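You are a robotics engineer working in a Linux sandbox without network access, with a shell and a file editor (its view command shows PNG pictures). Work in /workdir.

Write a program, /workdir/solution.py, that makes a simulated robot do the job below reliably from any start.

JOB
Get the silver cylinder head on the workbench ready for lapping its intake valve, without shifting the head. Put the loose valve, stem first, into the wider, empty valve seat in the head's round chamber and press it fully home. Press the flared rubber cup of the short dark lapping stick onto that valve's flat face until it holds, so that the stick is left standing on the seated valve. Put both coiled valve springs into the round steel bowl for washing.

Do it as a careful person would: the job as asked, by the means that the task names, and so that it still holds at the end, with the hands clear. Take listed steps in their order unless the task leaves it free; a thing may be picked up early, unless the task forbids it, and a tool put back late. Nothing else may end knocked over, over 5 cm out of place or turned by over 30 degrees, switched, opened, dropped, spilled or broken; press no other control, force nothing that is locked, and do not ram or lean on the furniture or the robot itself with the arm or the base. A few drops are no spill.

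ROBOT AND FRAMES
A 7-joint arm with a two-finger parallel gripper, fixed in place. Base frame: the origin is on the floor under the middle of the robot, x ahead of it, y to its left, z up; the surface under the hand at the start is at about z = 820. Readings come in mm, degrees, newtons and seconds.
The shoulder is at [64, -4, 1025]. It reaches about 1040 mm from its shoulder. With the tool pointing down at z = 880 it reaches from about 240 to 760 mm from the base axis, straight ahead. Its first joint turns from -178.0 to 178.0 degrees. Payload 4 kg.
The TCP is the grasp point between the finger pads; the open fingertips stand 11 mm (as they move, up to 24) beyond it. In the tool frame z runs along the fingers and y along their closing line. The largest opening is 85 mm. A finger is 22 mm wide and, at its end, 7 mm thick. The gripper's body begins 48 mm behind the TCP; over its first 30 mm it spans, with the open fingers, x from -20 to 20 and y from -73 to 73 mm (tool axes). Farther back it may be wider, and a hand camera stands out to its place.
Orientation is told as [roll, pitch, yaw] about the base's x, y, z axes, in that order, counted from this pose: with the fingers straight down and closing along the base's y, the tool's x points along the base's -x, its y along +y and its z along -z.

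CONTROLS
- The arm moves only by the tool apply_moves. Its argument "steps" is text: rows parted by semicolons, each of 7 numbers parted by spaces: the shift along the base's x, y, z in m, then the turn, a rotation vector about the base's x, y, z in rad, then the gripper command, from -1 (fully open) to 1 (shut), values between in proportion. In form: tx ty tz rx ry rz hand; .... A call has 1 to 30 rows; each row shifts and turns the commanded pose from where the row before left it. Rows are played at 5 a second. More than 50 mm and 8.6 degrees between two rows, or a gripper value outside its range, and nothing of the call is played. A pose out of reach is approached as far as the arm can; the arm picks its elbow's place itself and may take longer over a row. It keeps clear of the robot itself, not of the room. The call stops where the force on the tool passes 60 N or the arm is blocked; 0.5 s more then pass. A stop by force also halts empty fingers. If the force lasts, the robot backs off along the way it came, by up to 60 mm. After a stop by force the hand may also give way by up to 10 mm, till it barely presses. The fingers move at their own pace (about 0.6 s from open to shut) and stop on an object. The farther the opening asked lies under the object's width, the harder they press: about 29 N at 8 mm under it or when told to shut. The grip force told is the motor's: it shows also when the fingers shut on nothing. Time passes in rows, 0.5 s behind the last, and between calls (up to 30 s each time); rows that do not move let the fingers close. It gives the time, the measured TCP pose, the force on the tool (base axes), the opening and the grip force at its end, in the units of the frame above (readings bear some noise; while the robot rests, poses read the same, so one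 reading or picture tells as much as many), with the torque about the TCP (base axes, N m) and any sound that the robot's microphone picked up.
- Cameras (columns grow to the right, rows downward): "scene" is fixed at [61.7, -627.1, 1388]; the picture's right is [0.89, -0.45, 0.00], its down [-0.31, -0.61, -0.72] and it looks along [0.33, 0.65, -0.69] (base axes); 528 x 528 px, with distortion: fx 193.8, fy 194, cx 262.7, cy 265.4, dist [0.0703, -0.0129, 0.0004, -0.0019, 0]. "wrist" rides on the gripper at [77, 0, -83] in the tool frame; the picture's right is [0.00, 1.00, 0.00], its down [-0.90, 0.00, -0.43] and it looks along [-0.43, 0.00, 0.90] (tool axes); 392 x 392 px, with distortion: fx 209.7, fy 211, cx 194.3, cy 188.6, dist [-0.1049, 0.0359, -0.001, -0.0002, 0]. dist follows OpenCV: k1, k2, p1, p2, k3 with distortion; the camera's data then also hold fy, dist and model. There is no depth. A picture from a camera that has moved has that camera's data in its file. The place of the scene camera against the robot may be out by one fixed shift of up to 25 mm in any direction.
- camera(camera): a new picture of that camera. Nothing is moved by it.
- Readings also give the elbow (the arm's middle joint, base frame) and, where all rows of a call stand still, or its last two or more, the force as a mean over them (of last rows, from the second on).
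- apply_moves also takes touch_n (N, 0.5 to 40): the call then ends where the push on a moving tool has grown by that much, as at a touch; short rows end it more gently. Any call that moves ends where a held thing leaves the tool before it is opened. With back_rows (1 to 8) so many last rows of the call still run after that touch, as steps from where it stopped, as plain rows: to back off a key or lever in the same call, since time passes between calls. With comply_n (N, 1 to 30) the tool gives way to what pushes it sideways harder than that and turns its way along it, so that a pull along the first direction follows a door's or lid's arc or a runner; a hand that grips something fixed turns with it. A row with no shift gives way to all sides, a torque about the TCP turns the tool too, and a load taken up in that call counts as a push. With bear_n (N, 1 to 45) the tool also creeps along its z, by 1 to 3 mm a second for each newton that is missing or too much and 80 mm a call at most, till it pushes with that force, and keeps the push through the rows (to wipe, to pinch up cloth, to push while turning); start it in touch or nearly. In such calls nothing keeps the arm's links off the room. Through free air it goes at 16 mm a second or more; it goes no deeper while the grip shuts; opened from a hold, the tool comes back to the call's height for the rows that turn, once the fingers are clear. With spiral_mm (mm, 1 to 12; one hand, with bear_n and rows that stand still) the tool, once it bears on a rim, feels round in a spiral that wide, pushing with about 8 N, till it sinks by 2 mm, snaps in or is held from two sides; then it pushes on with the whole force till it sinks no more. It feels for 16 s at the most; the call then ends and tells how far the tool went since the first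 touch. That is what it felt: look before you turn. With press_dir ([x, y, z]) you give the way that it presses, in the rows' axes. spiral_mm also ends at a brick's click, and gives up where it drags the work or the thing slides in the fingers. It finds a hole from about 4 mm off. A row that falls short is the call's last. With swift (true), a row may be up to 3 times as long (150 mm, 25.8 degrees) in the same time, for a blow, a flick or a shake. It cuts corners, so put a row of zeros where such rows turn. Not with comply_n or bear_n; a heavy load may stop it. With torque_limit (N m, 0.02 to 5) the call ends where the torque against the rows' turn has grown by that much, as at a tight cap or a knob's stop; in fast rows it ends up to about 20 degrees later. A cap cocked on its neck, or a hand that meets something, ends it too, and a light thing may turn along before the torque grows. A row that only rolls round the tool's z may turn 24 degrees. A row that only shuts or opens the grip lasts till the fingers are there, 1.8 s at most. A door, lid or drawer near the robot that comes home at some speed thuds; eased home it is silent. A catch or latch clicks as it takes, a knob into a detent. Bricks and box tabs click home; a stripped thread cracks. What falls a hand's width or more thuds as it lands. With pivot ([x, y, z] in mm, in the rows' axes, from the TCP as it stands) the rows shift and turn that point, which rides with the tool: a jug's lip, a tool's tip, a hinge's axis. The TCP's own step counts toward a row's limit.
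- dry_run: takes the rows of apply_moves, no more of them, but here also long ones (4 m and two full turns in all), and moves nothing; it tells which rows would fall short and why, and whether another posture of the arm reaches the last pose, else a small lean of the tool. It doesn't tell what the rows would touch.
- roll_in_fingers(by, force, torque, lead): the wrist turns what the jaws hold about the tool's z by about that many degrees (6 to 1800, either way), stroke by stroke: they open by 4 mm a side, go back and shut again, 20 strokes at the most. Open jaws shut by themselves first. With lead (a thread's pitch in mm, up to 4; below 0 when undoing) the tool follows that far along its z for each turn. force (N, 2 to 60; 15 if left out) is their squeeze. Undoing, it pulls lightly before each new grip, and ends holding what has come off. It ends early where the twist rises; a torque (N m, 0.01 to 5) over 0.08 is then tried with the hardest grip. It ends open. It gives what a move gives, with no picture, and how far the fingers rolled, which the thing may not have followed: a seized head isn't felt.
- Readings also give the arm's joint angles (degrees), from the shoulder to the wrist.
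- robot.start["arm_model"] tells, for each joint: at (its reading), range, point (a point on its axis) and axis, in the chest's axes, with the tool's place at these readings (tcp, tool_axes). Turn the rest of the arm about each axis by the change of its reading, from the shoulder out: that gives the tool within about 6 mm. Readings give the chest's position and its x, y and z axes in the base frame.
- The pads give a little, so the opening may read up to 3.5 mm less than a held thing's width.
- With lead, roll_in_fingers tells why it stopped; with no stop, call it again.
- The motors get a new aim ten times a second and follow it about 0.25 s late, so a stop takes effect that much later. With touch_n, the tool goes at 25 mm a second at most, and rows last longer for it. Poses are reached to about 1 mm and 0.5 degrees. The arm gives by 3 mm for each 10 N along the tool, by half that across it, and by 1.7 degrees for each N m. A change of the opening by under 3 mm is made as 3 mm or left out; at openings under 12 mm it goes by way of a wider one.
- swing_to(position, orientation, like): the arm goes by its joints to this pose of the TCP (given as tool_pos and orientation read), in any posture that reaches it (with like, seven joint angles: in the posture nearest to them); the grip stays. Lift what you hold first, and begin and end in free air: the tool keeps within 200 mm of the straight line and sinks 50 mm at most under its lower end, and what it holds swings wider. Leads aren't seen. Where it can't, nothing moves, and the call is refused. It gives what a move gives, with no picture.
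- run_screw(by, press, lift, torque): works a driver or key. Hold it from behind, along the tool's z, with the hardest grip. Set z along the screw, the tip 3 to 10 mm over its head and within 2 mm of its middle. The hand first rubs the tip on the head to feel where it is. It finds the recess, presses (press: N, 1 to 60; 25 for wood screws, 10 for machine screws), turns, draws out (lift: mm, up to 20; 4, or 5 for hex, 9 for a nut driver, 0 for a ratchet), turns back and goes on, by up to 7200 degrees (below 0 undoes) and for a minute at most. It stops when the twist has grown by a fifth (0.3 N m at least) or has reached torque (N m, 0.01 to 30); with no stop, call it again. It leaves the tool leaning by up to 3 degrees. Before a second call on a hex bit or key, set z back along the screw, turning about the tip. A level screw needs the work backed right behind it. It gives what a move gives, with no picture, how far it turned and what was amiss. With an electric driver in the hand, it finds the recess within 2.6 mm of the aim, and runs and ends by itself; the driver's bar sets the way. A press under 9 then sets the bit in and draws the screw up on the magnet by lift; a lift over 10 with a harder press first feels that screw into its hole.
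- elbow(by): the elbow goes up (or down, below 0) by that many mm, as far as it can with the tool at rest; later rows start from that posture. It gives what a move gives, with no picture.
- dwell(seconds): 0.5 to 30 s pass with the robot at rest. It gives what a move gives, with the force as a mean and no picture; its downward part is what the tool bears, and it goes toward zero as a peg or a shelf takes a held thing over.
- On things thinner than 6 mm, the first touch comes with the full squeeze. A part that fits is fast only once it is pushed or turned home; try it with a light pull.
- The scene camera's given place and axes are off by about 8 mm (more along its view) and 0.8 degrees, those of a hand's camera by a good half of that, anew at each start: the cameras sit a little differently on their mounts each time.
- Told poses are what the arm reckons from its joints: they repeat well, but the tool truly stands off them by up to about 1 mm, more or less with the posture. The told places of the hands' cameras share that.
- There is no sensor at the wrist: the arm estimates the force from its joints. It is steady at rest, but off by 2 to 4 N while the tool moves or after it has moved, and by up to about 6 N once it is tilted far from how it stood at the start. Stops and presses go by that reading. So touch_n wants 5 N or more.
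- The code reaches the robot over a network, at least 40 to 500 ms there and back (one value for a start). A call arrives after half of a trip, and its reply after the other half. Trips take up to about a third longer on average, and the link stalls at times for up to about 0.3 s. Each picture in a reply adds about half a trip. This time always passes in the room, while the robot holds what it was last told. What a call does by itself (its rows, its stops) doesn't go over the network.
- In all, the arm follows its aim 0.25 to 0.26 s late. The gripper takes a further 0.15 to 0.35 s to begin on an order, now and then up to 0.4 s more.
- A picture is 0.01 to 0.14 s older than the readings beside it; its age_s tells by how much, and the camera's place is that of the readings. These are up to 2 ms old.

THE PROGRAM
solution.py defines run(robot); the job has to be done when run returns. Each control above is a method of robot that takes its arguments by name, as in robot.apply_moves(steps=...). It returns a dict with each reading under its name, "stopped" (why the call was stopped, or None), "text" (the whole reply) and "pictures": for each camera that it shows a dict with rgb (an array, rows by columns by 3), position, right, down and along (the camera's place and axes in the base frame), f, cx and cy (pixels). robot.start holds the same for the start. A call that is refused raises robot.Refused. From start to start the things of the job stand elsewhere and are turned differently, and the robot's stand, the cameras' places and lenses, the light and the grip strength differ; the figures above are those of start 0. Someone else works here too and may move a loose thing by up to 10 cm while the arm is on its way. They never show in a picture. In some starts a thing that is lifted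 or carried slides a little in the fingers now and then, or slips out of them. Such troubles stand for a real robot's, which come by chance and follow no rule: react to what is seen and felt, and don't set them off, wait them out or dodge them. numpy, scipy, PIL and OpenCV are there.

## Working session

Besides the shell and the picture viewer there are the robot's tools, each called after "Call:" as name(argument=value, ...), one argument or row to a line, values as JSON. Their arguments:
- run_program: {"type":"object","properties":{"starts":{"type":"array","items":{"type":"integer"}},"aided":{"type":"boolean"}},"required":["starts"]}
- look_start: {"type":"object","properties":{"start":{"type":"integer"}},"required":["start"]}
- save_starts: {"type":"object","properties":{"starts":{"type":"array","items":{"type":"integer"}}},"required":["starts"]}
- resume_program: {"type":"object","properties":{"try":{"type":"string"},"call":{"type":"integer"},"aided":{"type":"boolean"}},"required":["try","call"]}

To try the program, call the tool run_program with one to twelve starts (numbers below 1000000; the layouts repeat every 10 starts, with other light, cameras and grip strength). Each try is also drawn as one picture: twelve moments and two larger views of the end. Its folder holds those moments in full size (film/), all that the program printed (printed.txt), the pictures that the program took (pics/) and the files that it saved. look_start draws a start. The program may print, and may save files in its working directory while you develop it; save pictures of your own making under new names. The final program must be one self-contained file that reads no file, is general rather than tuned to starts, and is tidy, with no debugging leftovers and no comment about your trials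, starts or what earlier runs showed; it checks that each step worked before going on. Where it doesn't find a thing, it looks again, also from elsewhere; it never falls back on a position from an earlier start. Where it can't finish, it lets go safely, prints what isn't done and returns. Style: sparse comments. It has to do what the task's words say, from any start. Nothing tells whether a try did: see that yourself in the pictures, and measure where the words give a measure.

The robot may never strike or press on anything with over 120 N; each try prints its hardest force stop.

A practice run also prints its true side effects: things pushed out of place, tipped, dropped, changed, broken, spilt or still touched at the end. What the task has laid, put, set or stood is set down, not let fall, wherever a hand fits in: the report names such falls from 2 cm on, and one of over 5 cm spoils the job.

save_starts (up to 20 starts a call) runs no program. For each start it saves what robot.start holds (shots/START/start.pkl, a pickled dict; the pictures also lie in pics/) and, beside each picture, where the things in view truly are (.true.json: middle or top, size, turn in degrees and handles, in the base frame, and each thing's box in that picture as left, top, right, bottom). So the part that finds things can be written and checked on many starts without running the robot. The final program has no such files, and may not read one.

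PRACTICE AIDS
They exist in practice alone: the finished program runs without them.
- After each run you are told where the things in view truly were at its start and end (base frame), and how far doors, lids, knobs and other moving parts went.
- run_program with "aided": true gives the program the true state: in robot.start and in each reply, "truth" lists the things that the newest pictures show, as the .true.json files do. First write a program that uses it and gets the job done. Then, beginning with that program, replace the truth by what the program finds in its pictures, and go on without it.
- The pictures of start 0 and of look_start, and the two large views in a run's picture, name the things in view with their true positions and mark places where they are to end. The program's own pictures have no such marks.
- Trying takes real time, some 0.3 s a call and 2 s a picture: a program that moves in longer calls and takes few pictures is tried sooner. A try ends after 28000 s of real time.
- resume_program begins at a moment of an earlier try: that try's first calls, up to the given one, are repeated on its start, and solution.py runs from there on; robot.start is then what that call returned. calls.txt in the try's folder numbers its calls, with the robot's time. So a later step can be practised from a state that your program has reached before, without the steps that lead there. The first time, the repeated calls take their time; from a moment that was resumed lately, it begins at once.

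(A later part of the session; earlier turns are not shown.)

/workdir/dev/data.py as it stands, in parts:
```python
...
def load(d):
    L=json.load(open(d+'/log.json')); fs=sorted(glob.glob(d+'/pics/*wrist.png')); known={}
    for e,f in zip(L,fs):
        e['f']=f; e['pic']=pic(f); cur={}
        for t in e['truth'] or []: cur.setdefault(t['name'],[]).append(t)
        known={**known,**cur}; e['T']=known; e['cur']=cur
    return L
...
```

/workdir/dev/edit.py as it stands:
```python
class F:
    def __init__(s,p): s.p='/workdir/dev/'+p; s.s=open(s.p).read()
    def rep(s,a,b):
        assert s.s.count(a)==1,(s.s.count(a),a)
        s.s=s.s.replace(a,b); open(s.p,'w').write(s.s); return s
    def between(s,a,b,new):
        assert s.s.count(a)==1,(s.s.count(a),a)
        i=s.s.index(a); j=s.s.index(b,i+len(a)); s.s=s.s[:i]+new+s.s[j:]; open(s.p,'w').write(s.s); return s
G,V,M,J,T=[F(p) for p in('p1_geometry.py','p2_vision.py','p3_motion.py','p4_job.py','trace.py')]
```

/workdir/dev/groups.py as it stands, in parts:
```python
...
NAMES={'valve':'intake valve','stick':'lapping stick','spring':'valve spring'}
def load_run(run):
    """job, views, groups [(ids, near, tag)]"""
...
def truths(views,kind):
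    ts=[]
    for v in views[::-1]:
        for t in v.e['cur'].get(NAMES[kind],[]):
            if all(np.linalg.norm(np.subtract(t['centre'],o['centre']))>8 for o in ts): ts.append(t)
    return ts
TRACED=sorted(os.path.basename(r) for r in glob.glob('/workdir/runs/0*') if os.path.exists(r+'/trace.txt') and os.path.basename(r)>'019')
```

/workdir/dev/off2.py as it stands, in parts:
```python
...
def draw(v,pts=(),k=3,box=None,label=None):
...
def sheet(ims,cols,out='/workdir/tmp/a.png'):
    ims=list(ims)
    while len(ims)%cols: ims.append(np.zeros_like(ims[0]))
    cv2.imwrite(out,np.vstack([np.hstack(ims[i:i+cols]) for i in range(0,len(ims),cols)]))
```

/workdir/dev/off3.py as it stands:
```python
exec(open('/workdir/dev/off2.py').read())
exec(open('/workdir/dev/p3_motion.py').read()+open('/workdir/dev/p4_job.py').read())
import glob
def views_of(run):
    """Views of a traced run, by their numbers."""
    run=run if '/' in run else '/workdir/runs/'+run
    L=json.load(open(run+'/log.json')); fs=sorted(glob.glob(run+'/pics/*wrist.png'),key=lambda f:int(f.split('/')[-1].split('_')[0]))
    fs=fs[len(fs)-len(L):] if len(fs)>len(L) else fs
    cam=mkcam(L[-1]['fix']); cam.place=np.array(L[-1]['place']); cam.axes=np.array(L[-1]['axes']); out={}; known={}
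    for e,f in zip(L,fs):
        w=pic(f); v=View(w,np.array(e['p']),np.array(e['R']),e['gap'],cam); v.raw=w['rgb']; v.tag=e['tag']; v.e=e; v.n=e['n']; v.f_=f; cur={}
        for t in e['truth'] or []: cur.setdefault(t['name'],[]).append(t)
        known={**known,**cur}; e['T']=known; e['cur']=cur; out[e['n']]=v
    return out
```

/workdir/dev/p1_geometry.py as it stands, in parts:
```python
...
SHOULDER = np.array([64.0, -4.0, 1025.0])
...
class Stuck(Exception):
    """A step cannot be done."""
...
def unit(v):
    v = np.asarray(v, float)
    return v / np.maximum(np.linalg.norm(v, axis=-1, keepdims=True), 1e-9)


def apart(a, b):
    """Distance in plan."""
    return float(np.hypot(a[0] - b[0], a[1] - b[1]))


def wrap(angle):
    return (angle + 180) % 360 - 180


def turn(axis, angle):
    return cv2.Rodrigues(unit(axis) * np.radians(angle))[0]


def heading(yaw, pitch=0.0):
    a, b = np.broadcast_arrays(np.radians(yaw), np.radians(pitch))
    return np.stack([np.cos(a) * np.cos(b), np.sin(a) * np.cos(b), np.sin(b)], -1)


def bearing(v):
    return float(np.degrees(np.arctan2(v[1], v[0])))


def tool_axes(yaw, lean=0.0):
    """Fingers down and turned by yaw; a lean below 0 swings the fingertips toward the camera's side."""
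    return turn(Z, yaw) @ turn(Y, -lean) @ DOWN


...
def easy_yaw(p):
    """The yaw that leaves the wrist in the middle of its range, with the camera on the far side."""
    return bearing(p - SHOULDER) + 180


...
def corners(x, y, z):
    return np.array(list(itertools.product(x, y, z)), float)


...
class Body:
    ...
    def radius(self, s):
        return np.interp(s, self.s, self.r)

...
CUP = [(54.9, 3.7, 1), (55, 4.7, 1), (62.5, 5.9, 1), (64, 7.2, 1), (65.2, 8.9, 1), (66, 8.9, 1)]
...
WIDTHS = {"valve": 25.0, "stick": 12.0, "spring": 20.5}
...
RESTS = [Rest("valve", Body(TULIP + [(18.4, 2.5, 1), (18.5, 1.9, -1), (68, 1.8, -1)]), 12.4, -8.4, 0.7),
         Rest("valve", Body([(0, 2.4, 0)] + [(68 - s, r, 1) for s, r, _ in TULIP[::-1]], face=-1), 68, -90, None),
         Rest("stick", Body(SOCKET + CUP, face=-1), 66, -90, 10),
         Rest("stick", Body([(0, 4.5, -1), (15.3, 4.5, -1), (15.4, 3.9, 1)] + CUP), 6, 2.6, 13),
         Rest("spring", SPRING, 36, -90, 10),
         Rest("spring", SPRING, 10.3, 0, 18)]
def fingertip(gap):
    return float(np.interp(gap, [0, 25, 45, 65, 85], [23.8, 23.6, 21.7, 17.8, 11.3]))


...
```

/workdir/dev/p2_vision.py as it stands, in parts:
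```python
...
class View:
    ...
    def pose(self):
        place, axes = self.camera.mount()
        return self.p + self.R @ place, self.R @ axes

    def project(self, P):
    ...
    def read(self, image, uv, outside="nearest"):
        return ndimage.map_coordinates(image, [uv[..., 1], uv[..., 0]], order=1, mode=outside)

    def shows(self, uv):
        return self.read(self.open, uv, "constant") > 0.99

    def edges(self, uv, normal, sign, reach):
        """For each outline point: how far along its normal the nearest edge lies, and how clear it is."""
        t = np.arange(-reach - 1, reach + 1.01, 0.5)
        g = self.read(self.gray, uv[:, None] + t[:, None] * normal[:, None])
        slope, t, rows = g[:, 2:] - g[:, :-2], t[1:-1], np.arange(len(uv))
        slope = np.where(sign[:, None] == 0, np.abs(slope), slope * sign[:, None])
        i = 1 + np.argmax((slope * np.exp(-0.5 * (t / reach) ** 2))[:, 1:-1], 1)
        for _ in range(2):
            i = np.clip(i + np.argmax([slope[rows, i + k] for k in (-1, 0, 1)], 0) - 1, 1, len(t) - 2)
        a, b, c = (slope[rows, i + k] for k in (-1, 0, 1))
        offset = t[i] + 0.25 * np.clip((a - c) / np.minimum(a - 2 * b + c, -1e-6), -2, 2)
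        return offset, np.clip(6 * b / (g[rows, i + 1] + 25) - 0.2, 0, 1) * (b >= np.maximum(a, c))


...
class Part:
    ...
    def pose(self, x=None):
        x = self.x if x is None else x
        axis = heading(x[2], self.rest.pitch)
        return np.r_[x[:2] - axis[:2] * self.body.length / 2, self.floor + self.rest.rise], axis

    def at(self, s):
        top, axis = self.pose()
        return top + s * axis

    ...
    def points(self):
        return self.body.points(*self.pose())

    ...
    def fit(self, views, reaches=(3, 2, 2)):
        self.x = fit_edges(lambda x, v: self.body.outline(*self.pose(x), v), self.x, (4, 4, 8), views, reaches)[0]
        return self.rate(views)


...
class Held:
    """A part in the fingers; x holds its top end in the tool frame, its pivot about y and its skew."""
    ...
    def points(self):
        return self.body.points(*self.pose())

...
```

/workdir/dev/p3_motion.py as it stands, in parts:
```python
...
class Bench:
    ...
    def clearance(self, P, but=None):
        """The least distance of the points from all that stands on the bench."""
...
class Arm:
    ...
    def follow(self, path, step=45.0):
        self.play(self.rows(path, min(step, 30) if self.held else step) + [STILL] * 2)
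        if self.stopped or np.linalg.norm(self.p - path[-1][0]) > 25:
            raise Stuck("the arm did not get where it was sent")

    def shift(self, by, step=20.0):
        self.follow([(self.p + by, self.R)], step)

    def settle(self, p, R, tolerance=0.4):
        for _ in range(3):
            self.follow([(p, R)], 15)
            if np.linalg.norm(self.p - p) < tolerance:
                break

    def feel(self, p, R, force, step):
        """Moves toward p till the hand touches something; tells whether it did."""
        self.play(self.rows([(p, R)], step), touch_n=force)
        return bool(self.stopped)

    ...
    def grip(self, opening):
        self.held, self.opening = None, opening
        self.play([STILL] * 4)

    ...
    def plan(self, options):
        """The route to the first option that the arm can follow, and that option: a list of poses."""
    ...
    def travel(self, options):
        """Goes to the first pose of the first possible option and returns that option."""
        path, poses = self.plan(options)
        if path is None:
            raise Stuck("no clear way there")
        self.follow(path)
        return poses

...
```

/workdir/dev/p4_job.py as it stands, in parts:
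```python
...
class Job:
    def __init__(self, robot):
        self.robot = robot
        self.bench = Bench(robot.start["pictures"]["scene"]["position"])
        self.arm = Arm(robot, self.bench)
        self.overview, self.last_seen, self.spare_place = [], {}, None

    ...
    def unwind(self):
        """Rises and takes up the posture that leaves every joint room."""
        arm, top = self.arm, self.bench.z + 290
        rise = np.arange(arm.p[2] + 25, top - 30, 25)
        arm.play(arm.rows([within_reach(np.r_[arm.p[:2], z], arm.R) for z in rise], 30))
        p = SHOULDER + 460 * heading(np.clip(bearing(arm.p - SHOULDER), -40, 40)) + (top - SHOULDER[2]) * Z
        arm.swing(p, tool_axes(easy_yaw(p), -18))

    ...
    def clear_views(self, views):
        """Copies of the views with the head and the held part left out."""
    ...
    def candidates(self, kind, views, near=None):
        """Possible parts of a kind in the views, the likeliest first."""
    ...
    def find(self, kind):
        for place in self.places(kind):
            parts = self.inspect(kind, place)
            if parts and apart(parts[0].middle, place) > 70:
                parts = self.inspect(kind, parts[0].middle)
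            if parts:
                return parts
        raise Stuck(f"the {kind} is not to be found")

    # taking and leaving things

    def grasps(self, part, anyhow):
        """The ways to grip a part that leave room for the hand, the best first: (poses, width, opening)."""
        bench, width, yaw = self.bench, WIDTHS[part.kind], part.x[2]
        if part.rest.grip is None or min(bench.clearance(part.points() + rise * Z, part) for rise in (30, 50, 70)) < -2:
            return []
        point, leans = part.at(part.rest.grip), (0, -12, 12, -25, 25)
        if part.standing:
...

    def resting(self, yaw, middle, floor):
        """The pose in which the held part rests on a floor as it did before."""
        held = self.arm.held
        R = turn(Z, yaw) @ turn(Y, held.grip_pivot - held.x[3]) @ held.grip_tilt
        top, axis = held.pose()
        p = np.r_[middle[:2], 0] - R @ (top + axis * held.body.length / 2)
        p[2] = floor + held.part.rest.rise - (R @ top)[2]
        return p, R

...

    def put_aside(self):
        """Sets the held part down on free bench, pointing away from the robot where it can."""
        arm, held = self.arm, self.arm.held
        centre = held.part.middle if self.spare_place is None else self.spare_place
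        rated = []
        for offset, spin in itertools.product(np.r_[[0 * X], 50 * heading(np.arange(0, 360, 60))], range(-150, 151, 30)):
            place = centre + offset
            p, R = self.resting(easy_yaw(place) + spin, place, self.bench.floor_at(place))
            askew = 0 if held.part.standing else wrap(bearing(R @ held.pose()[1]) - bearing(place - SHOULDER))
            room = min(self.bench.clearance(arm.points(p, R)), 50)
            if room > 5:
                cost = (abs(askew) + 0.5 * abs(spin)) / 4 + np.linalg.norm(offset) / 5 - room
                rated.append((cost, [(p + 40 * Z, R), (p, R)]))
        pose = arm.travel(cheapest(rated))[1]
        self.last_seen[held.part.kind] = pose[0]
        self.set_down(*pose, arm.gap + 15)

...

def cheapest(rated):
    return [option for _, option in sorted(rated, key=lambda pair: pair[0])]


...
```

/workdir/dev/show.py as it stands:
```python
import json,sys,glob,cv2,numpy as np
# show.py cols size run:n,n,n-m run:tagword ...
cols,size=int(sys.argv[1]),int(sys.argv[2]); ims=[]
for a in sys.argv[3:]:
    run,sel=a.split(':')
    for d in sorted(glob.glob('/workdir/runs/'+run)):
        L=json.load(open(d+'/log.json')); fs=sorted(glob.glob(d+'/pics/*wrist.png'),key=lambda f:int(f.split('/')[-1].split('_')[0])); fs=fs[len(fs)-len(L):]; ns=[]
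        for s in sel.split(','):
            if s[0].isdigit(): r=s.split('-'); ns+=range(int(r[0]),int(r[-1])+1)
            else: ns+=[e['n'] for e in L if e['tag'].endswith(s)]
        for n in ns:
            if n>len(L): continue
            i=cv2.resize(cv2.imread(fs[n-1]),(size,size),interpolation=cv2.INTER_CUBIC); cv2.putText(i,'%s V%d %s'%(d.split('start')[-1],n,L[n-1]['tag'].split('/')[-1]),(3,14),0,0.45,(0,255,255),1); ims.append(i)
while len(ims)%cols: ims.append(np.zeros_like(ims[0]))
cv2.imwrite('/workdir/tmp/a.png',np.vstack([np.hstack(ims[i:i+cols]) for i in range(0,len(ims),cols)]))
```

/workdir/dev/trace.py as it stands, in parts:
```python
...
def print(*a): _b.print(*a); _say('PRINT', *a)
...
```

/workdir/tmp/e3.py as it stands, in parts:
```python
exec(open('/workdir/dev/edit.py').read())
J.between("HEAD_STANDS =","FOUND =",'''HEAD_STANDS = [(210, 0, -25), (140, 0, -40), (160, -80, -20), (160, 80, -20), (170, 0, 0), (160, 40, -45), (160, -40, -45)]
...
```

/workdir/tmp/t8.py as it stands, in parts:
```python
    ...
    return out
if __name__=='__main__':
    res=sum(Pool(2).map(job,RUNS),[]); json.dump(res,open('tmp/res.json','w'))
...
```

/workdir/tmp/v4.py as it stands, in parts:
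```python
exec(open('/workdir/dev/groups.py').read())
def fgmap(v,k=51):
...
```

```bash
cd /workdir; awk '/LET FALL spring/{f=1} f' runs/023_start70/trace.txt | grep -v "GROUP\|AGAIN\|bowl_in" | cut -c1-220 | head -90
```

```text
 958.5 LET FALL spring [ 380.1 -563.7  941.6]
 958.5 fetch spring
1022.4  TRUE [<spring/L0 [ 399.2 -528.9  832.4  -71.3] 0.92 err[0.2 0.1 0.4]>, <spring/S [ 378.2 -584.6  840.1    0. ] 0.96 err[0.2 0.4 0.1]>]
1022.4  grasp <spring/L0 [ 399.2 -528.9  832.4  -71.3] 0.92 err[0.2 0.1 0.4]>
1028.9   fit [V110] <spring/L0 [ 399.5 -529.1  832.4  -71.3] 0.63 err[ 0.5 -0.1  0.4]>
1031.2    = grip 40.50 -> None 40.80 [ 399.8 -529.4  898.3] R(109,0.0)
1035.4    = feel [ 399.54 -529.1   850.79] R(109,-0.0) 8 5 -> False [ 398.8 -529.5  852.1] [-0.60, -1.00, 2.80]
1041.6   = grasp -> False
1062.1  TRUE [<spring/L0 [ 399.1 -529.1  832.4  -70.9] 0.91 err[ 0.1 -0.1  0.4]>, <spring/S [ 378.2 -584.8  840.1    0. ] 0.95 err[0.2 0.2 0.1]>]
1062.1  grasp <spring/L0 [ 399.1 -529.1  832.4  -70.9] 0.91 err[ 0.1 -0.1  0.4]>
1069.4   fit [V115] <spring/L0 [ 399.5 -529.   832.4  -71.5] 0.59 err[ 0.5 -0.   0.4]>
1071.8    = grip 40.50 -> None 40.40 [ 399.1 -529.7  897.7] R(109,-0.3)
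1078.8    = feel [ 399.51 -529.04  850.79] R(108,-0.0) 8 5 -> False [ 399.5 -528.2  852.1] [-0.30, 2.00, 4.00]
1085.2   = grasp -> False
1106.0  TRUE [<spring/L0 [ 399.5 -529.1  832.4  -71. ] 0.91 err[ 0.5 -0.1  0.4]>, <spring/S [ 416.7 -630.2  840.1    0. ] 0.86 err[-0.3 -0.2  0.1]>]
1106.0  grasp <spring/L0 [ 399.5 -529.1  832.4  -71. ] 0.91 err[ 0.5 -0.1  0.4]>
1113.2   fit [V120] <spring/L0 [ 399.4 -529.3  832.4  -71.6] 0.59 err[ 0.4 -0.3  0.4]>
1115.4    = grip 40.50 -> None 40.80 [ 399.7 -529.7  897.8] R(109,0.4)
1119.5    = feel [ 399.41 -529.26  850.79] R(108,-0.0) 8 5 -> False [ 399.6 -530.2  852. ] [1.70, -1.00, 2.80]
1125.8   = grasp -> False
1146.2  TRUE [<spring/L0 [ 399.4 -529.2  832.4  -71.3] 0.92 err[ 0.4 -0.2  0.4]>, <spring/S [ 416.5 -630.3  840.1    0. ] 0.85 err[-0.5 -0.3  0.1]>]
1146.2  grasp <spring/L0 [ 399.4 -529.2  832.4  -71.3] 0.92 err[ 0.4 -0.2  0.4]>
1153.0   fit [V125] <spring/L0 [ 399.4 -529.3  832.4  -71.4] 0.60 err[ 0.4 -0.3  0.4]>
1155.4    = grip 40.50 -> None 40.80 [ 399.2 -529.   897.9] R(108,-0.2)
1161.0    = feel [ 399.41 -529.28  850.79] R(109,-0.0) 8 5 -> False [ 399.8 -529.6  852. ] [0.80, 0.70, 1.60]
1167.2   = grasp -> False
1187.8  TRUE [<spring/L0 [ 398.6 -529.2  832.4  -71.3] 0.92 err[ 0.6 -0.2  0.4]>, <spring/S [ 416.9 -630.4  840.1    0. ] 0.84 err[-0.1 -0.4  0.1]>]
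1187.8  grasp <spring/L0 [ 398.6 -529.2  832.4  -71.3] 0.92 err[ 0.6 -0.2  0.4]>
1194.7   fit [V130] <spring/L0 [ 398.9 -528.9  832.4  -71.9] 0.59 err[0.9 0.1 0.4]>
1197.1    = grip 40.50 -> None 40.80 [ 398.3 -528.3  897.6] R(109,-0.1)
1202.8    = feel [ 398.95 -528.94  850.79] R(108,-0.0) 8 5 -> False [ 399.  -529.3  852.4] [1.20, -1.90, 3.80]
1209.2   = grasp -> False
1229.5  TRUE [<spring/L0 [ 397.3 -529.1  832.4  -72. ] 0.92 err[ 0.3 -0.1  0.4]>, <spring/S [ 416.8 -630.4  840.1    0. ] 0.84 err[-0.2 -0.4  0.1]>]
1229.5  grasp <spring/L0 [ 397.3 -529.1  832.4  -72. ] 0.92 err[ 0.3 -0.1  0.4]>
1236.7   fit [V135] <spring/L0 [ 397.7 -528.9  832.4  -73.1] 0.60 err[0.7 0.1 0.4]>
1239.0    = grip 40.50 -> None 40.80 [ 397.8 -529.1  898.6] R(108,-0.2)
1244.6    = feel [ 397.72 -528.9   850.79] R(107,-0.0) 8 5 -> False [ 397.6 -528.8  852.3] [0.10, -0.60, 2.30]
1250.9   = grasp -> False
1271.3  TRUE [<spring/L0 [ 396.4 -529.3  832.4  -73.6] 0.93 err[ 0.4 -0.3  0.4]>, <spring/S [ 416.7 -630.4  840.1    0. ] 0.85 err[-0.3 -0.4  0.1]>]
1271.3  grasp <spring/L0 [ 396.4 -529.3  832.4  -73.6] 0.93 err[ 0.4 -0.3  0.4]>
1277.9   fit [V140] <spring/L0 [ 396.6 -529.1  832.4  -74.6] 0.63 err[ 0.6 -0.1  0.4]>
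1280.2    = grip 40.50 -> None 40.80 [ 396.4 -530.1  897.9] R(106,0.4)
1284.3    = feel [ 396.58 -529.06  850.79] R(105,-0.0) 8 5 -> False [ 396.4 -528.5  852.1] [1.60, 0.40, 1.20]
1290.7   = grasp -> False
1311.0  TRUE [<spring/L0 [ 396.  -529.1  832.4  -73.6] 0.93 err[ 0.  -0.1  0.4]>, <spring/S [ 416.8 -630.2  840.1    0. ] 0.85 err[-0.2 -0.2  0.1]>]
1311.0  grasp <spring/L0 [ 396.  -529.1  832.4  -73.6] 0.93 err[ 0.  -0.1  0.4]>
1317.5   fit [V145] <spring/L0 [ 396.  -529.   832.4  -75.1] 0.63 err[0.  0.  0.4]>
1319.8    = grip 40.50 -> None 40.80 [ 395.7 -529.1  898.1] R(106,0.2)
1324.2    = feel [ 396.02 -528.95  850.79] R(105,-0.0) 8 5 -> False [ 395.9 -528.1  852.1] [1.70, -0.30, 3.10]
1330.5   = grasp -> False
1330.5 PRINT drop: the spring could not be gripped
1330.5 wash_springs
1330.5  look_into_bowl
1340.0    = candidates spring [V146, V147] [ 309.77 -170.76  879.1    -0.  ] -> [<spring/L0 [ 297.7 -234.3  830.4  170.2] 0.54 err[-96.3 294.7  -1.6]>, <spring/L0 [ 322.1 -106.3  830.4  171.1] 0.51 err[-71.9 422.7  -1.6]
1340.0   = look_into_bowl -> []
1340.0  fetch spring
1363.7   TRUE [<spring/L0 [ 394.6 -529.1  832.4  -74.6] 0.92 err[ 0.6 -0.1  0.4]>, <spring/S [ 416.7 -630.5  840.1    0. ] 0.83 err[-0.3 -0.5  0.1]>]
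1363.7   grasp <spring/L0 [ 394.6 -529.1  832.4  -74.6] 0.92 err[ 0.6 -0.1  0.4]>
1370.1    fit [V152] <spring/L0 [ 394.9 -529.2  832.4  -77.3] 0.64 err[ 0.9 -0.2  0.4]>
1372.4     = grip 40.50 -> None 41.20 [ 394.3 -529.6  898.3] R(105,0.2)
1376.5     = feel [ 394.87 -529.15  850.79] R(103,-0.0) 8 5 -> False [ 395.7 -529.4  851.9] [1.20, -1.10, -0.30]
1382.9    = grasp -> False
1403.3   TRUE [<spring/L0 [ 392.1 -528.8  832.4  100.7] 0.91 err[0.1 0.2 0.4]>, <spring/S [ 416.8 -630.5  840.1    0. ] 0.85 err[-0.2 -0.5  0.1]>]
1403.3   grasp <spring/L0 [ 392.1 -528.8  832.4  100.7] 0.91 err[0.1 0.2 0.4]>
1409.9    fit [V157] <spring/L0 [ 391.9 -528.7  832.4  100.3] 0.70 err[-0.1  0.3  0.4]>
1412.1     = grip 40.50 -> None 40.00 [ 392.3 -529.2  898.3] R(101,0.1)
1416.2     = feel [ 391.91 -528.65  850.79] R(100,-0.0) 8 5 -> False [ 391.9 -529.2  852.2] [1.50, -0.20, 1.60]
1422.5    = grasp -> False
1443.1   TRUE [<spring/L0 [ 391.3 -528.4  832.4  -80.6] 0.91 err[ 0.3 -0.4  0.4]>, <spring/S [ 416.5 -630.6  840.1    0. ] 0.83 err[-0.5 -0.6  0.1]>]
1443.1   grasp <spring/L0 [ 391.3 -528.4  832.4  -80.6] 0.91 err[ 0.3 -0.4  0.4]>
1449.0    fit [V162] <spring/L0 [ 391.3 -528.8  832.4  -80.8] 0.70 err[ 0.3 -0.8  0.4]>
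1451.3     = grip 40.50 -> None 40.40 [ 391.  -529.4  897.7] R(100,-0.2)
1455.8     = feel [ 391.33 -528.8   850.79] R(99,-0.0) 8 5 -> False [ 391.7 -528.6  852.3] [0.30, 1.40, 0.40]
1462.2    = grasp -> False
1482.9   TRUE [<spring/L0 [ 390.6 -528.5  832.4  -80.8] 0.91 err[ 0.6 -0.5  0.4]>, <spring/S [ 416.7 -630.7  840.1    0. ] 0.84 err[-0.3 -0.7  0.1]>]
1482.9   grasp <spring/L0 [ 390.6 -528.5  832.4  -80.8] 0.91 err[ 0.6 -0.5  0.4]>
1489.1    fit [V167] <spring/L0 [ 390.8 -528.4  832.4  -82. ] 0.70 err[ 0.8 -0.4  0.4]>
1491.4     = grip 40.50 -> None 40.80 [ 391.2 -528.4  898.5] R(99,-0.0)
1495.6     = feel [ 390.79 -528.38  850.79] R(98,-0.0) 8 5 -> False [ 390.5 -528.5  851.8] [2.10, 1.00, 1.40]
1501.9    = grasp -> False
1522.2 PRINT GAVE UP (picture limit)
1522.2 PRINT cpu 86 pics 171
```

```bash
cd /workdir; awk '/LET FALL stick/{f=1} f' runs/023_start73/trace.txt | grep -v "GROUP\|AGAIN\|feel\|= grip" | cut -c1-160 | sed -n 60,90p
python3 - <<'E'
import json,glob
for s in range(10):
    T={}
    for f in glob.glob('/workdir/shots/%d/**/*.true.json'%s,recursive=True)+glob.glob('/workdir/pics/*start%d_*true.json'%s):
        d=json.load(open(f)); d=d if isinstance(d,list) else d.get('things',d)
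        for t in d: T.setdefault(t['name'],[]); T[t['name']].append([round(a) for a in t.get('centre',t.get('top'))[:2]])
    print(s,{k[-12:]:v[0] for k,v in T.items()})
E
```

```text
1040.6   TRUE [<stick/L2 [723.9 225.6 827.5 119.5] 0.50 err[-0.1 -0.4  0.5]>]
1040.6   grasp <stick/L2 [723.9 225.6 827.5 119.5] 0.50 err[-0.1 -0.4  0.5]>
1040.6   unwind
1048.2   grasp <stick/L2 [723.9 225.6 827.5 119.5] 0.50 err[-0.1 -0.4  0.5]>
1054.2    fit [V123] <stick/L2 [723.3 225.7 827.5 120.5] 0.17 err[-0.7 -0.3  0.5]>
1066.6    = grasp -> True
1066.6   put_aside
1069.0    set_down [730.95 206.38 845.5 ] R(109,0.0) 27.20
1095.0   TRUE [<stick/L2 [723.9 223.8 827.5 119.4] 0.51 err[-0.1 -0.2  0.5]>]
1095.0   grasp <stick/L2 [723.9 223.8 827.5 119.4] 0.51 err[-0.1 -0.2  0.5]>
1095.0   unwind
1102.5   grasp <stick/L2 [723.9 223.8 827.5 119.4] 0.51 err[-0.1 -0.2  0.5]>
1108.7    fit [V128] <stick/L2 [723.6 223.6 827.5 119.9] 0.15 err[-0.4 -0.4  0.5]>
1118.8    = grasp -> True
1118.8   put_aside
1121.3    set_down [731.15 205.93 845.8 ] R(109,-0.2) 27.20
1146.1   TRUE [<stick/L2 [723.9 225.5 827.5 119. ] 0.48 err[-0.1 -0.5  0.5]>]
1146.1   grasp <stick/L2 [723.9 225.5 827.5 119. ] 0.48 err[-0.1 -0.5  0.5]>
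1146.1   unwind
1153.2   grasp <stick/L2 [723.9 225.5 827.5 119. ] 0.48 err[-0.1 -0.5  0.5]>
1159.6    fit [V133] <stick/L2 [724.7 225.  827.5 116. ] 0.15 err[ 0.7 -1.   0.5]>
1169.7    = grasp -> True
1169.7   put_aside
1172.1    set_down [730.95 206.35 845.4 ] R(109,-0.2) 27.20
1198.0   TRUE [<stick/L2 [722.7 224.8 827.5 119.1] 0.47 err[-0.3 -0.2 -0.5]>]
1198.0   grasp <stick/L2 [722.7 224.8 827.5 119.1] 0.47 err[-0.3 -0.2 -0.5]>
1198.0   unwind
1205.9   grasp <stick/L2 [722.7 224.8 827.5 119.1] 0.47 err[-0.3 -0.2 -0.5]>
1212.1    fit [V138] <stick/L2 [723.4 224.6 827.5 116.1] 0.11 err[ 0.4 -0.4 -0.5]>
1212.1    = grasp -> False
1212.1 PRINT stand_stick: the stick could not be gripped
0 {'intake valve': [571, -403], 'valve spring': [390, -620], 'el wash bowl': [309, -171], 'xhaust valve': [523, -217], 'ylinder head': [534, -235], 'wire brush': [492, 9], 'oil can': [280, 50], 'e paste tube': [620, -80], 'tube cap': [628, -109]}
1 {'intake valve': [688, 190], 'valve spring': [714, -92], 'el wash bowl': [393, 21], 'xhaust valve': [524, 287], 'ylinder head': [544, 282], 'oil can': [163, 304]}
2 {'intake valve': [688, 190], 'valve spring': [714, -92], 'el wash bowl': [395, 109], 'xhaust valve': [524, 287], 'ylinder head': [544, 282], 'oil can': [163, 304], 'ing retainer': [629, -7], 'tube cap': [521, 437], 'l valve tray': [679, -42], 'wire brush': [341, 424], 'e paste tube': [495, 452], 'apping stick': [764, 297]}
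3 {'intake valve': [724, 225], 'valve spring': [750, -57], 'el wash bowl': [441, 149], 'oil can': [198, 340], 'ylinder head': [579, 317]}
4 {'intake valve': [571, -353], 'valve spring': [390, -570], 'el wash bowl': [318, -165]}
5 {'intake valve': [571, -353], 'valve spring': [390, -570], 'el wash bowl': [279, -233], 'ing retainer': [390, -450], 'xhaust valve': [523, -167], 'l valve tray': [400, -510], 'ylinder head': [534, -185]}
6 {'intake valve': [571, -353], 'valve spring': [390, -570], 'el wash bowl': [332, -169], 'xhaust valve': [523, -167], 'ylinder head': [534, -185], 'wire brush': [492, 59], 'e paste tube': [620, -30], 'tube cap': [628, -59], 'oil can': [280, 100]}
7 {'intake valve': [571, -403], 'valve spring': [390, -620], 'el wash bowl': [284, -297], 'ing retainer': [390, -500], 'l valve tray': [400, -560], 'xhaust valve': [523, -217], 'oil can': [280, 50], 'ylinder head': [534, -235]}
8 {'intake valve': [571, -353], 'valve spring': [390, -570], 'el wash bowl': [335, -229], 'xhaust valve': [523, -167], 'ylinder head': [534, -185], 'wire brush': [492, 59], 'tube cap': [628, -59], 'e paste tube': [620, -30], 'oil can': [280, 100], 'apping stick': [700, -330]}
9 {'intake valve': [688, 190], 'valve spring': [714, -92], 'el wash bowl': [298, 114], 'ing retainer': [629, -7], 'l valve tray': [679, -42]}
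```

```bash
cd /workdir; python3 dev/show.py 5 392 023_start73:1-4,10 023_start70:1-4,10 022_start56:1-4,10
```

```text
(no output)
```

View /workdir/tmp/a.png

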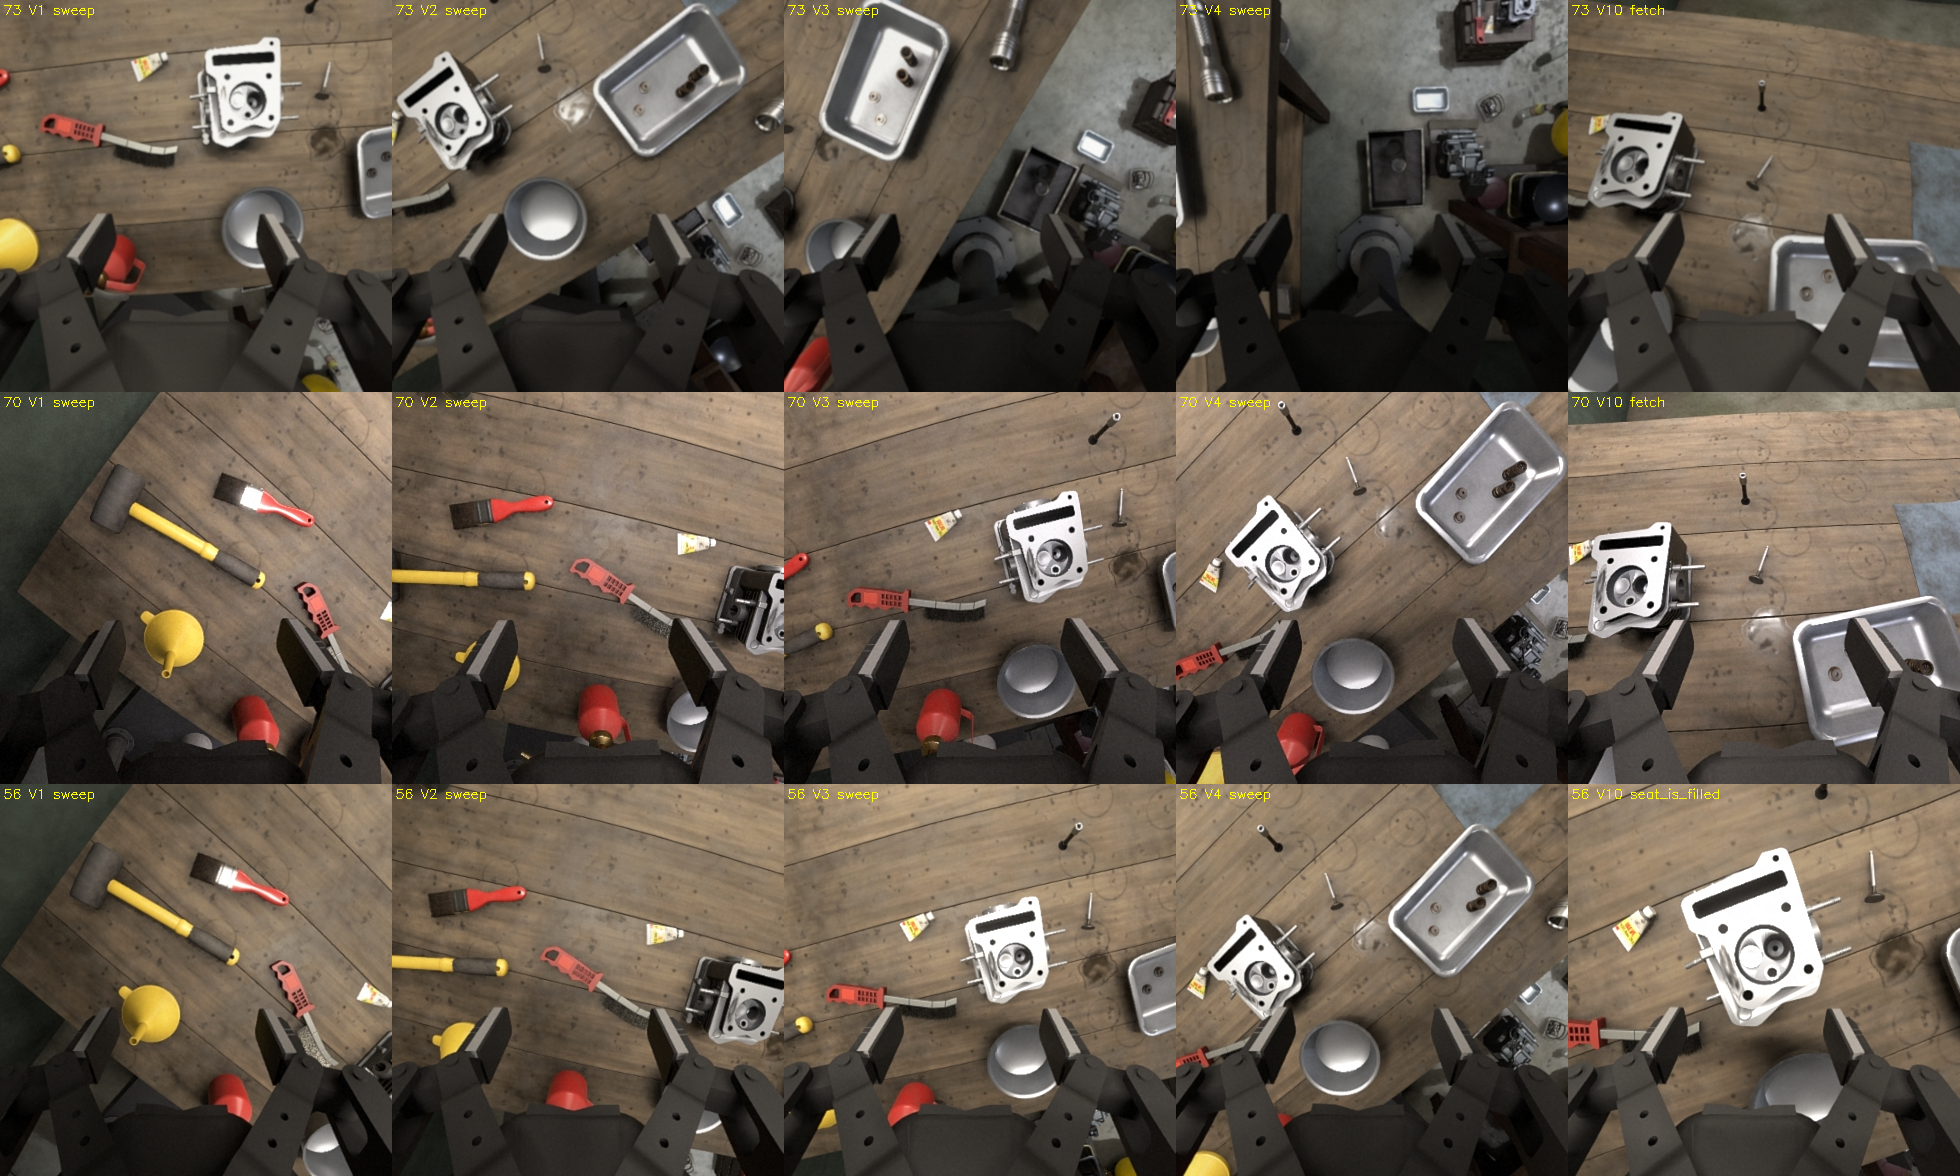

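```bash
cd /workdir; cat tmp/v4.py | head -30; python3 - <<'E'
s=open('/workdir/dev/groups.py').read()
s=s.replace("""m=re.search(r'candidates (\\w+) \\[([V\\d, ]+)\\] (\\[[^\\]]*\\] )?->',l)""","""m=re.search(r'candidates (\\w+) \\[([V\\d, ]+)\\] (\\[[^\\]]*\\] )?->',l) or re.search(r'(?:GROUP|AGAIN) (\\w+) \\[([V\\d, ]+)\\]( \\[[^\\]]*\\])?',l)""")
open('/workdir/dev/groups.py','w').write(s)
E
cat > tmp/c0.py <<'E'
exec(open('/workdir/dev/groups.py').read())
n=0
for run in TRACED:
    job,Vs,groups=load_run(run); print(run,len(groups),sum(g is None for g in groups.values())); n+=len(groups)
print(n)
E
time python3 tmp/c0.py | tail -30
```

```text
exec(open('/workdir/dev/groups.py').read())
def fgmap(v,k=51):
    def excess(a,scale):
        u=np.clip(a*scale+128,0,255).astype(np.uint8); return a-(cv2.medianBlur(u,k)-128.0)/scale
    rgb=v.rgb
    tone=np.log((rgb.mean(2)+10)/90); tint=np.log((rgb[...,2]+12)/(rgb[...,0]+12))
    return np.clip(np.maximum(-excess(tone,50),0)/0.55+np.maximum(excess(tint,150),0)/0.24-0.3,0,1)
# all sightings of parts that are not in their first pose
ims=[]
for run in TRACED:
    job,Vs,groups=load_run(run)
    for ids,near in groups.items():
        if near is None: continue
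        for i in ids:
            v=Vs[i]
            for kind in NAMES:
                for t in v.e['cur'].get(NAMES[kind],[]):
                    c=np.array(t['centre']); uv=v.project(c)
                    odd=(kind!='valve' and t['tilt']>20) or (kind=='valve' and c[2]<860 and min(apart(c,a) for a in [(571,-403),(571,-353),(688,190),(724,225)])>5)
                    if odd and v.shows(uv[None])[0] and apart(c,near)<120:
                        key=(run,kind,tuple(np.round(c/10)))
                        if sum(k==key for k,_ in ims)>=3: continue
                        a=draw(v,k=2,box=(uv,50),label='%s %d %s'%(run[-2:],i,kind))
                        f=cv2.resize(cv2.getRectSubPix((255*fgmap(v)).astype(np.uint8),(100,100),tuple(map(float,uv))),(200,200))
                        ims.append((key,np.vstack([a,np.repeat(f[...,None],3,2)])))
print(len(ims)); sheet([i for _,i in ims][:40],10)
021_start42 53 11
021_start44 52 11
021_start45 48 13
021_start49 52 12
022_start50 41 13
022_start51 7 1
022_start52 7 1
022_start53 8 1
022_start54 7 1
022_start55 14 2
022_start56 7 1
022_start57 8 1
022_start58 8 1
022_start59 8 1
022_start60 14 1
022_start63 8 1
023_start70 50 5
023_start71 53 5
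023_start73 59 4
023_start74 37 7
023_start75 33 7
023_start79 43 7
617
real	0m42.119s
user	0m33.321s
sys	0m8.244s
```

```bash
cd /workdir; cat > dev/cands.py <<'E'
exec(open('/workdir/dev/groups.py').read())
from multiprocessing import Pool
def label(part,views):
    for t in truths(views,part.kind):
        c=np.array(t['centre']); standing=t['tilt']<20 or t['tilt']>160
        if c[2]<880 and apart(part.middle,c)<(7 if len(views)<3 else 12) and standing==part.standing: return 'T'
    for k in NAMES:
        for t in truths(views,k):
            if t['centre'][2]<880 and apart(part.middle,t['centre'])<30: return 'near' if k==part.kind else 'other'
    return 'F'
def select(run,Vs,groups):
    seen=[];out={}
    for ids,near in groups.items():
        views=[Vs[i] for i in ids]
        if len(ids)<2: continue
        key=(None if near is None else tuple(np.round(near[:2]/25)),len(ids),tuple(np.round(views[0].p/40)),tuple(sorted(tuple(np.round(np.array(t['centre'])/10)) for k in NAMES for t in truths(views,k))))
        if key in seen: continue
        seen.append(key); out[ids]=near
    if run<'022' or run=='022_start50': out=dict(list(out.items())[:12])
    return out
def work(run):
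    cv2.setNumThreads(1)
    job,Vs,groups=load_run(run); out=[]
    for ids,near in select(run,Vs,groups).items():
        views=job.clear_views([Vs[i] for i in ids])
        for kind in NAMES:
            parts=job.candidates(kind,views,near)
            vis=[t for t in truths(views,kind) if t['centre'][2]<880 and (near is None or apart(t['centre'],near)<130) and any(v.shows(v.project(np.array([t['centre']])))[0] for v in views)]
            out.append(dict(run=run,ids=ids,near=near,kind=kind,vis=vis,parts=[dict(rest=RESTS.index(p.rest),x=p.x,floor=p.floor,score=p.score,label=label(p,views)) for p in parts]))
    return out
if __name__=='__main__':
    with Pool(2) as P: res=P.map(work,[r for r in TRACED if r>='021'][::-1],1)
    pickle.dump(sum(res,[]),open('/workdir/tmp/cands.pkl','wb'))
E
export OMP_NUM_THREADS=1 OPENBLAS_NUM_THREADS=1; time python3 dev/cands.py
```

```text
Still running in the background as job /tmp/bash_jobs.1000/a1ed905afdf9 (pid 5051).
```

```bash
cd /workdir; cat > tmp/e.py <<'E'
exec(open('/workdir/dev/edit.py').read())
G.rep('+ CUP), 6, 2.6, 13),','+ CUP), 5.8, 2.7, 8.3),')
J.rep('''        self.overview, self.last_seen, self.spare_place = [], {}, None''','''        self.overview, self.last_seen = [], {}''')
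J.between('    # taking and leaving things','    def resting(self','''    def bare_places(self):
        """Places within easy reach where the overview shows nothing but wood, the barest first."""
        angles = bearing(self.bench.head[:3] - SHOULDER) + np.arange(-32, 33, 4)
        places = np.vstack([SHOULDER + r * heading(angles) for r in range(400, 641, 40)])
        places[:, 2] = self.bench.z
        disc = np.vstack([r * heading(np.arange(0, 360, 15)) for r in (12, 28, 44, 60)])
        pixels = [(view, view.project(places[:, None] + disc)) for view in self.overview]
        seen = np.array([view.shows(uv) for view, uv in pixels])
        tint = np.array([view.tint(uv) for view, uv in pixels])
        wood = seen & (np.linalg.norm(tint - np.median(tint[seen], 0), axis=-1) < 0.1)
        return places[np.argsort(-wood.sum((0, 2)) / (seen.sum((0, 2)) + 10))[:8]]

    # taking and leaving things

    def grasps(self, part):
        """The ways to grip a part that leave room for the hand, the best first: (poses, width, opening)."""
        bench, width, yaw = self.bench, WIDTHS[part.kind], part.x[2]
        if part.rest.grip is None or min(bench.clearance(part.points() + rise * Z, part) for rise in (30, 50, 70)) < -2:
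            return []
        point = part.at(part.rest.grip)
        if part.standing:
            turns = [(easy_yaw(point) + spin, lean, width, abs(lean + 12) / 5)
                     for spin in range(-150, 151, 15) for lean in (0, -12, -20, -27, -35)]
        elif part.kind == "spring":
            turns = [(yaw + flip, lean, part.body.length if flip % 180 else width, flip % 180 / 9 + abs(lean) / 5)
                     for flip in (0, 90, 180, 270) for lean in (0, -12, 12, -25, 25)]
        else:
            turns = [(yaw + 180, lean, width, abs(lean + 27) / 2)
                     for lean in (-17, -22, -27, -33, -40) if workable(90 + part.rest.pitch + lean)]
            turns += [(yaw + flip, lean, width, 40 - flip / 20 + abs(lean) / 3)
                      for flip in (0, 180) for lean in (0, -12, 12, -25, 25, -40, 40)]
        rated, depth = [], max(0.8 * (point[2] - part.floor), point[2] - part.floor - 2.5)
        for yaw, lean, width, cost in turns:
            R = tool_axes(yaw, lean)
            slope = abs(R[2, 0]) + 1e-6
            inset = min(11, depth / 2 / slope)
            cover = min(11.7, (depth - inset * slope) / -R[2, 2])
            p = point - R @ [np.sign(R[2, 0]) * (inset - 11), 0, fingertip(width) - cover]
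            rooms = {slack: min(bench.clearance(self.arm.points(p + rise * Z, R, width + slack), part)
                                for rise in (0, 15, 35, 55)) for slack in (20, 13, 8)}
            merits = [(min(room, 12) + slack / 3, slack) for slack, room in rooms.items() if room > 1.5]
            if merits:
                merit, slack = max(merits)
                cost += abs(wrap(yaw - easy_yaw(point))) / 40 - merit
                rated.append((cost, ([(p + 50 * Z, R), (p, R)], width, width + slack)))
        return cheapest(rated)

    def grasp(self, part):
        """Takes a part up; None if there is no way to grip it, False if the try failed."""
        arm = self.arm
        options = self.grasps(part)
        arm.opening = WIDTHS[part.kind] + 20
        path, poses = arm.plan(option[0] for option in options)
        if path is None:
            return None
        _, width, opening = next(option for option in options if option[0] is poses)
        arm.follow(path)
        self.last_seen[part.kind] = part.middle
        before, view = copy.copy(part), arm.view()
        if part.fit([view], (5, 3, 2, 2)) < 0.12 or apart(part.middle, before.middle) > 6:
            return False
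        spin = turn(Z, 0 if part.standing else part.x[2] - before.x[2])
        p = part.at(part.rest.grip) + spin @ (poses[1][0] - before.at(part.rest.grip))
        R = spin @ poses[1][1]
        arm.grip(opening)
        arm.settle(p + 45 * Z, R, 0.8)
        if not arm.feel(p + 3 * Z, R, 8, 5):
            arm.settle(p, R, 0.6)
        if arm.p[2] < p[2] + 6:
            arm.grip(0)
            if abs(arm.gap - width) < 3:
                self.bench.parts.remove(part)
                arm.held = Held(part, arm.p, arm.R)
                arm.shift(45 * Z, 10)
                return True
            arm.grip(opening)
        arm.shift(50 * Z)
        return False

    def nudge(self, part):
        """Pushes a part that cannot be gripped toward free bench with the shut fingers; one that stands topples."""
        arm, bench, body, rated = self.arm, self.bench, part.body, []
        spots = [0.35 * body.length] if part.standing else [s for s in (2, body.length - 1) if body.radius(s) > 4]
        home = self.bare_places()[0]
        for way in heading(np.arange(0, 360, 30)):
            free = [bench.clearance(part.points() + k * way, part) for k in (0, 15, 30, 60, 90)]
            strays = apart(part.middle + 60 * way, home) > max(apart(part.middle, home) - 10, 200)
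            if min(free) < min(free[0], 5) - 3 or strays and free[0] > 30:
                continue
            for s, spin, lean in itertools.product(spots, range(-120, 121, 30), (0, -25, -45)):
                point = part.at(s)
                R = tool_axes(easy_yaw(point) + spin, lean)
                tips = corners((-11, 11), (-7.5, 7.5), (fingertip(0),)) @ R.T
                p = point - tips.mean(0) - way * (body.radius(s) + np.ptp(tips @ way) / 2 + 5)
                p[2] = max(part.floor + 2.5, point[2] - 8) - tips[:, 2].min()
                over, end = p - 60 * R[:, 2], p + 65 * way
                room = min(bench.clearance(arm.points(q, R, 0)) for q in np.r_[np.linspace(p, over, 4), [over + 40 * Z]])
                if room > 2 and all(bench.clearance(arm.points(q, R, 0), part) > 2 for q in np.linspace(end, p, 3, False)):
                    cost = abs(spin) / 20 - lean / 5 - min(room, 8) - min(free[-1], 60) / 2 - 10 * way @ unit(home - point)
                    rated.append((cost, [(over, R), (p, R), (end, R)]))
        arm.opening = 0.0
        _, start, end = arm.travel(cheapest(rated))
        if not arm.feel(*start, 8, 5):
            arm.feel(*end, 9, 5)
        self.last_seen[part.kind] = part.middle + arm.p - start[0]
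        arm.shift(-50 * arm.R[:, 2])

    def fetch(self, kind):
        """Finds a part and takes it up; one that rests awkwardly is first moved to a better place."""
        for _ in range(8):
            parts = self.find(kind)
            taken = next((result for result in map(self.grasp, parts) if result is not None), None)
            if taken is None:
                self.unwind()
                taken = self.grasp(parts[0])
            if taken is None:
                self.nudge(parts[0])
            elif taken:
                if kind == "spring" or self.arm.held.part.standing or workable(self.arm.held.x[3]):
                    return
                self.put_aside()
        raise Stuck(f"the {kind} could not be gripped")

''')
J.between('    def put_aside(self):','        pose = arm.travel(cheapest(rated))[1]','''    def put_aside(self):
        """Sets the held part down on bare bench, pointing away from the robot where it can."""
        arm, held, rated = self.arm, self.arm.held, []
        for (rank, place), spin in itertools.product(enumerate(self.bare_places()), range(-150, 151, 30)):
            p, R = self.resting(easy_yaw(place) + spin, place, self.bench.z)
            askew = 0 if held.part.standing else wrap(bearing(R @ held.pose()[1]) - bearing(place - SHOULDER))
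            room = min(self.bench.clearance(arm.points(p, R)), 50)
            if room > 5:
                rated.append(((abs(askew) + 0.5 * abs(spin)) / 4 + 2 * rank - room, [(p + 40 * Z, R), (p, R)]))
''')
J.rep('''def cheapest(rated):''','''def workable(pivot):
    """Whether a part held at this angle to the fingers can be set upright into the head."""
    return 38 < pivot < 73


def cheapest(rated):''')
V.rep('''    def edges(self, uv''','''    def tint(self, uv):
        """The colour at these pixels, without its brightness."""
        colour = np.log(np.stack([self.read(self.rgb[..., k], uv) for k in range(3)], -1) + 10)
        return colour - colour.mean(-1, keepdims=True)

    def edges(self, uv''')
E
python3 tmp/e.py; cat > tmp/b1.py <<'E'
exec(open('/workdir/dev/groups.py').read())
ims=[]
for run in ['023_start73','023_start70','022_start56','022_start51','022_start57','022_start59','022_start52','022_start58']:
    job,Vs,groups=load_run(run); job.overview=[Vs[i] for i in range(1,7)]
    P=job.bare_places(); v=max(job.overview[:4],key=lambda v:v.shows(v.project(P)).sum()-0.001*np.abs(v.project(P)-[196,130]).sum())
    print(run,P[:,:2].round().tolist())
    ims.append(draw(v,[(v.project(p+60*heading(np.arange(0,360,6))),(0,255,0) if i else (0,0,255)) for i,p in list(enumerate(P))[::-1]],k=1,label=run))
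sheet(ims,4)
E
python3 tmp/b1.py
```

```text
023_start73 [[464.0, 443.0], [504.0, -3.0], [379.0, 303.0], [357.0, 324.0], [544.0, -2.0], [503.0, 28.0], [334.0, 344.0], [331.0, 395.0]]
023_start70 [[700.0, -72.0], [624.0, 14.0], [664.0, 16.0], [704.0, -28.0], [584.0, 13.0], [372.0, -372.0], [661.0, 57.0], [345.0, -393.0]]
022_start56 [[702.0, -60.0], [620.0, 64.0], [704.0, -15.0], [703.0, 30.0], [660.0, 69.0], [547.0, -424.0], [614.0, 103.0], [699.0, 74.0]]
022_start51 [[480.0, 139.0], [489.0, 110.0], [535.0, 88.0], [528.0, 120.0], [469.0, 168.0], [496.0, 80.0], [501.0, 50.0], [407.0, 202.0]]
022_start57 [[664.0, 15.0], [700.0, -73.0], [704.0, -28.0], [584.0, 13.0], [661.0, 57.0], [704.0, 17.0], [621.0, 53.0], [624.0, 14.0]]
022_start59 [[480.0, 139.0], [501.0, 50.0], [489.0, 110.0], [528.0, 120.0], [496.0, 80.0], [535.0, 88.0], [442.0, 126.0], [463.0, 17.0]]
022_start52 [[501.0, 50.0], [535.0, 88.0], [407.0, 488.0], [527.0, 121.0], [464.0, -10.0], [503.0, 20.0], [430.0, 521.0], [682.0, 163.0]]
022_start58 [[620.0, 65.0], [703.0, 30.0], [704.0, -15.0], [659.0, 70.0], [702.0, -59.0], [547.0, -424.0], [614.0, 103.0], [699.0, 74.0]]
```

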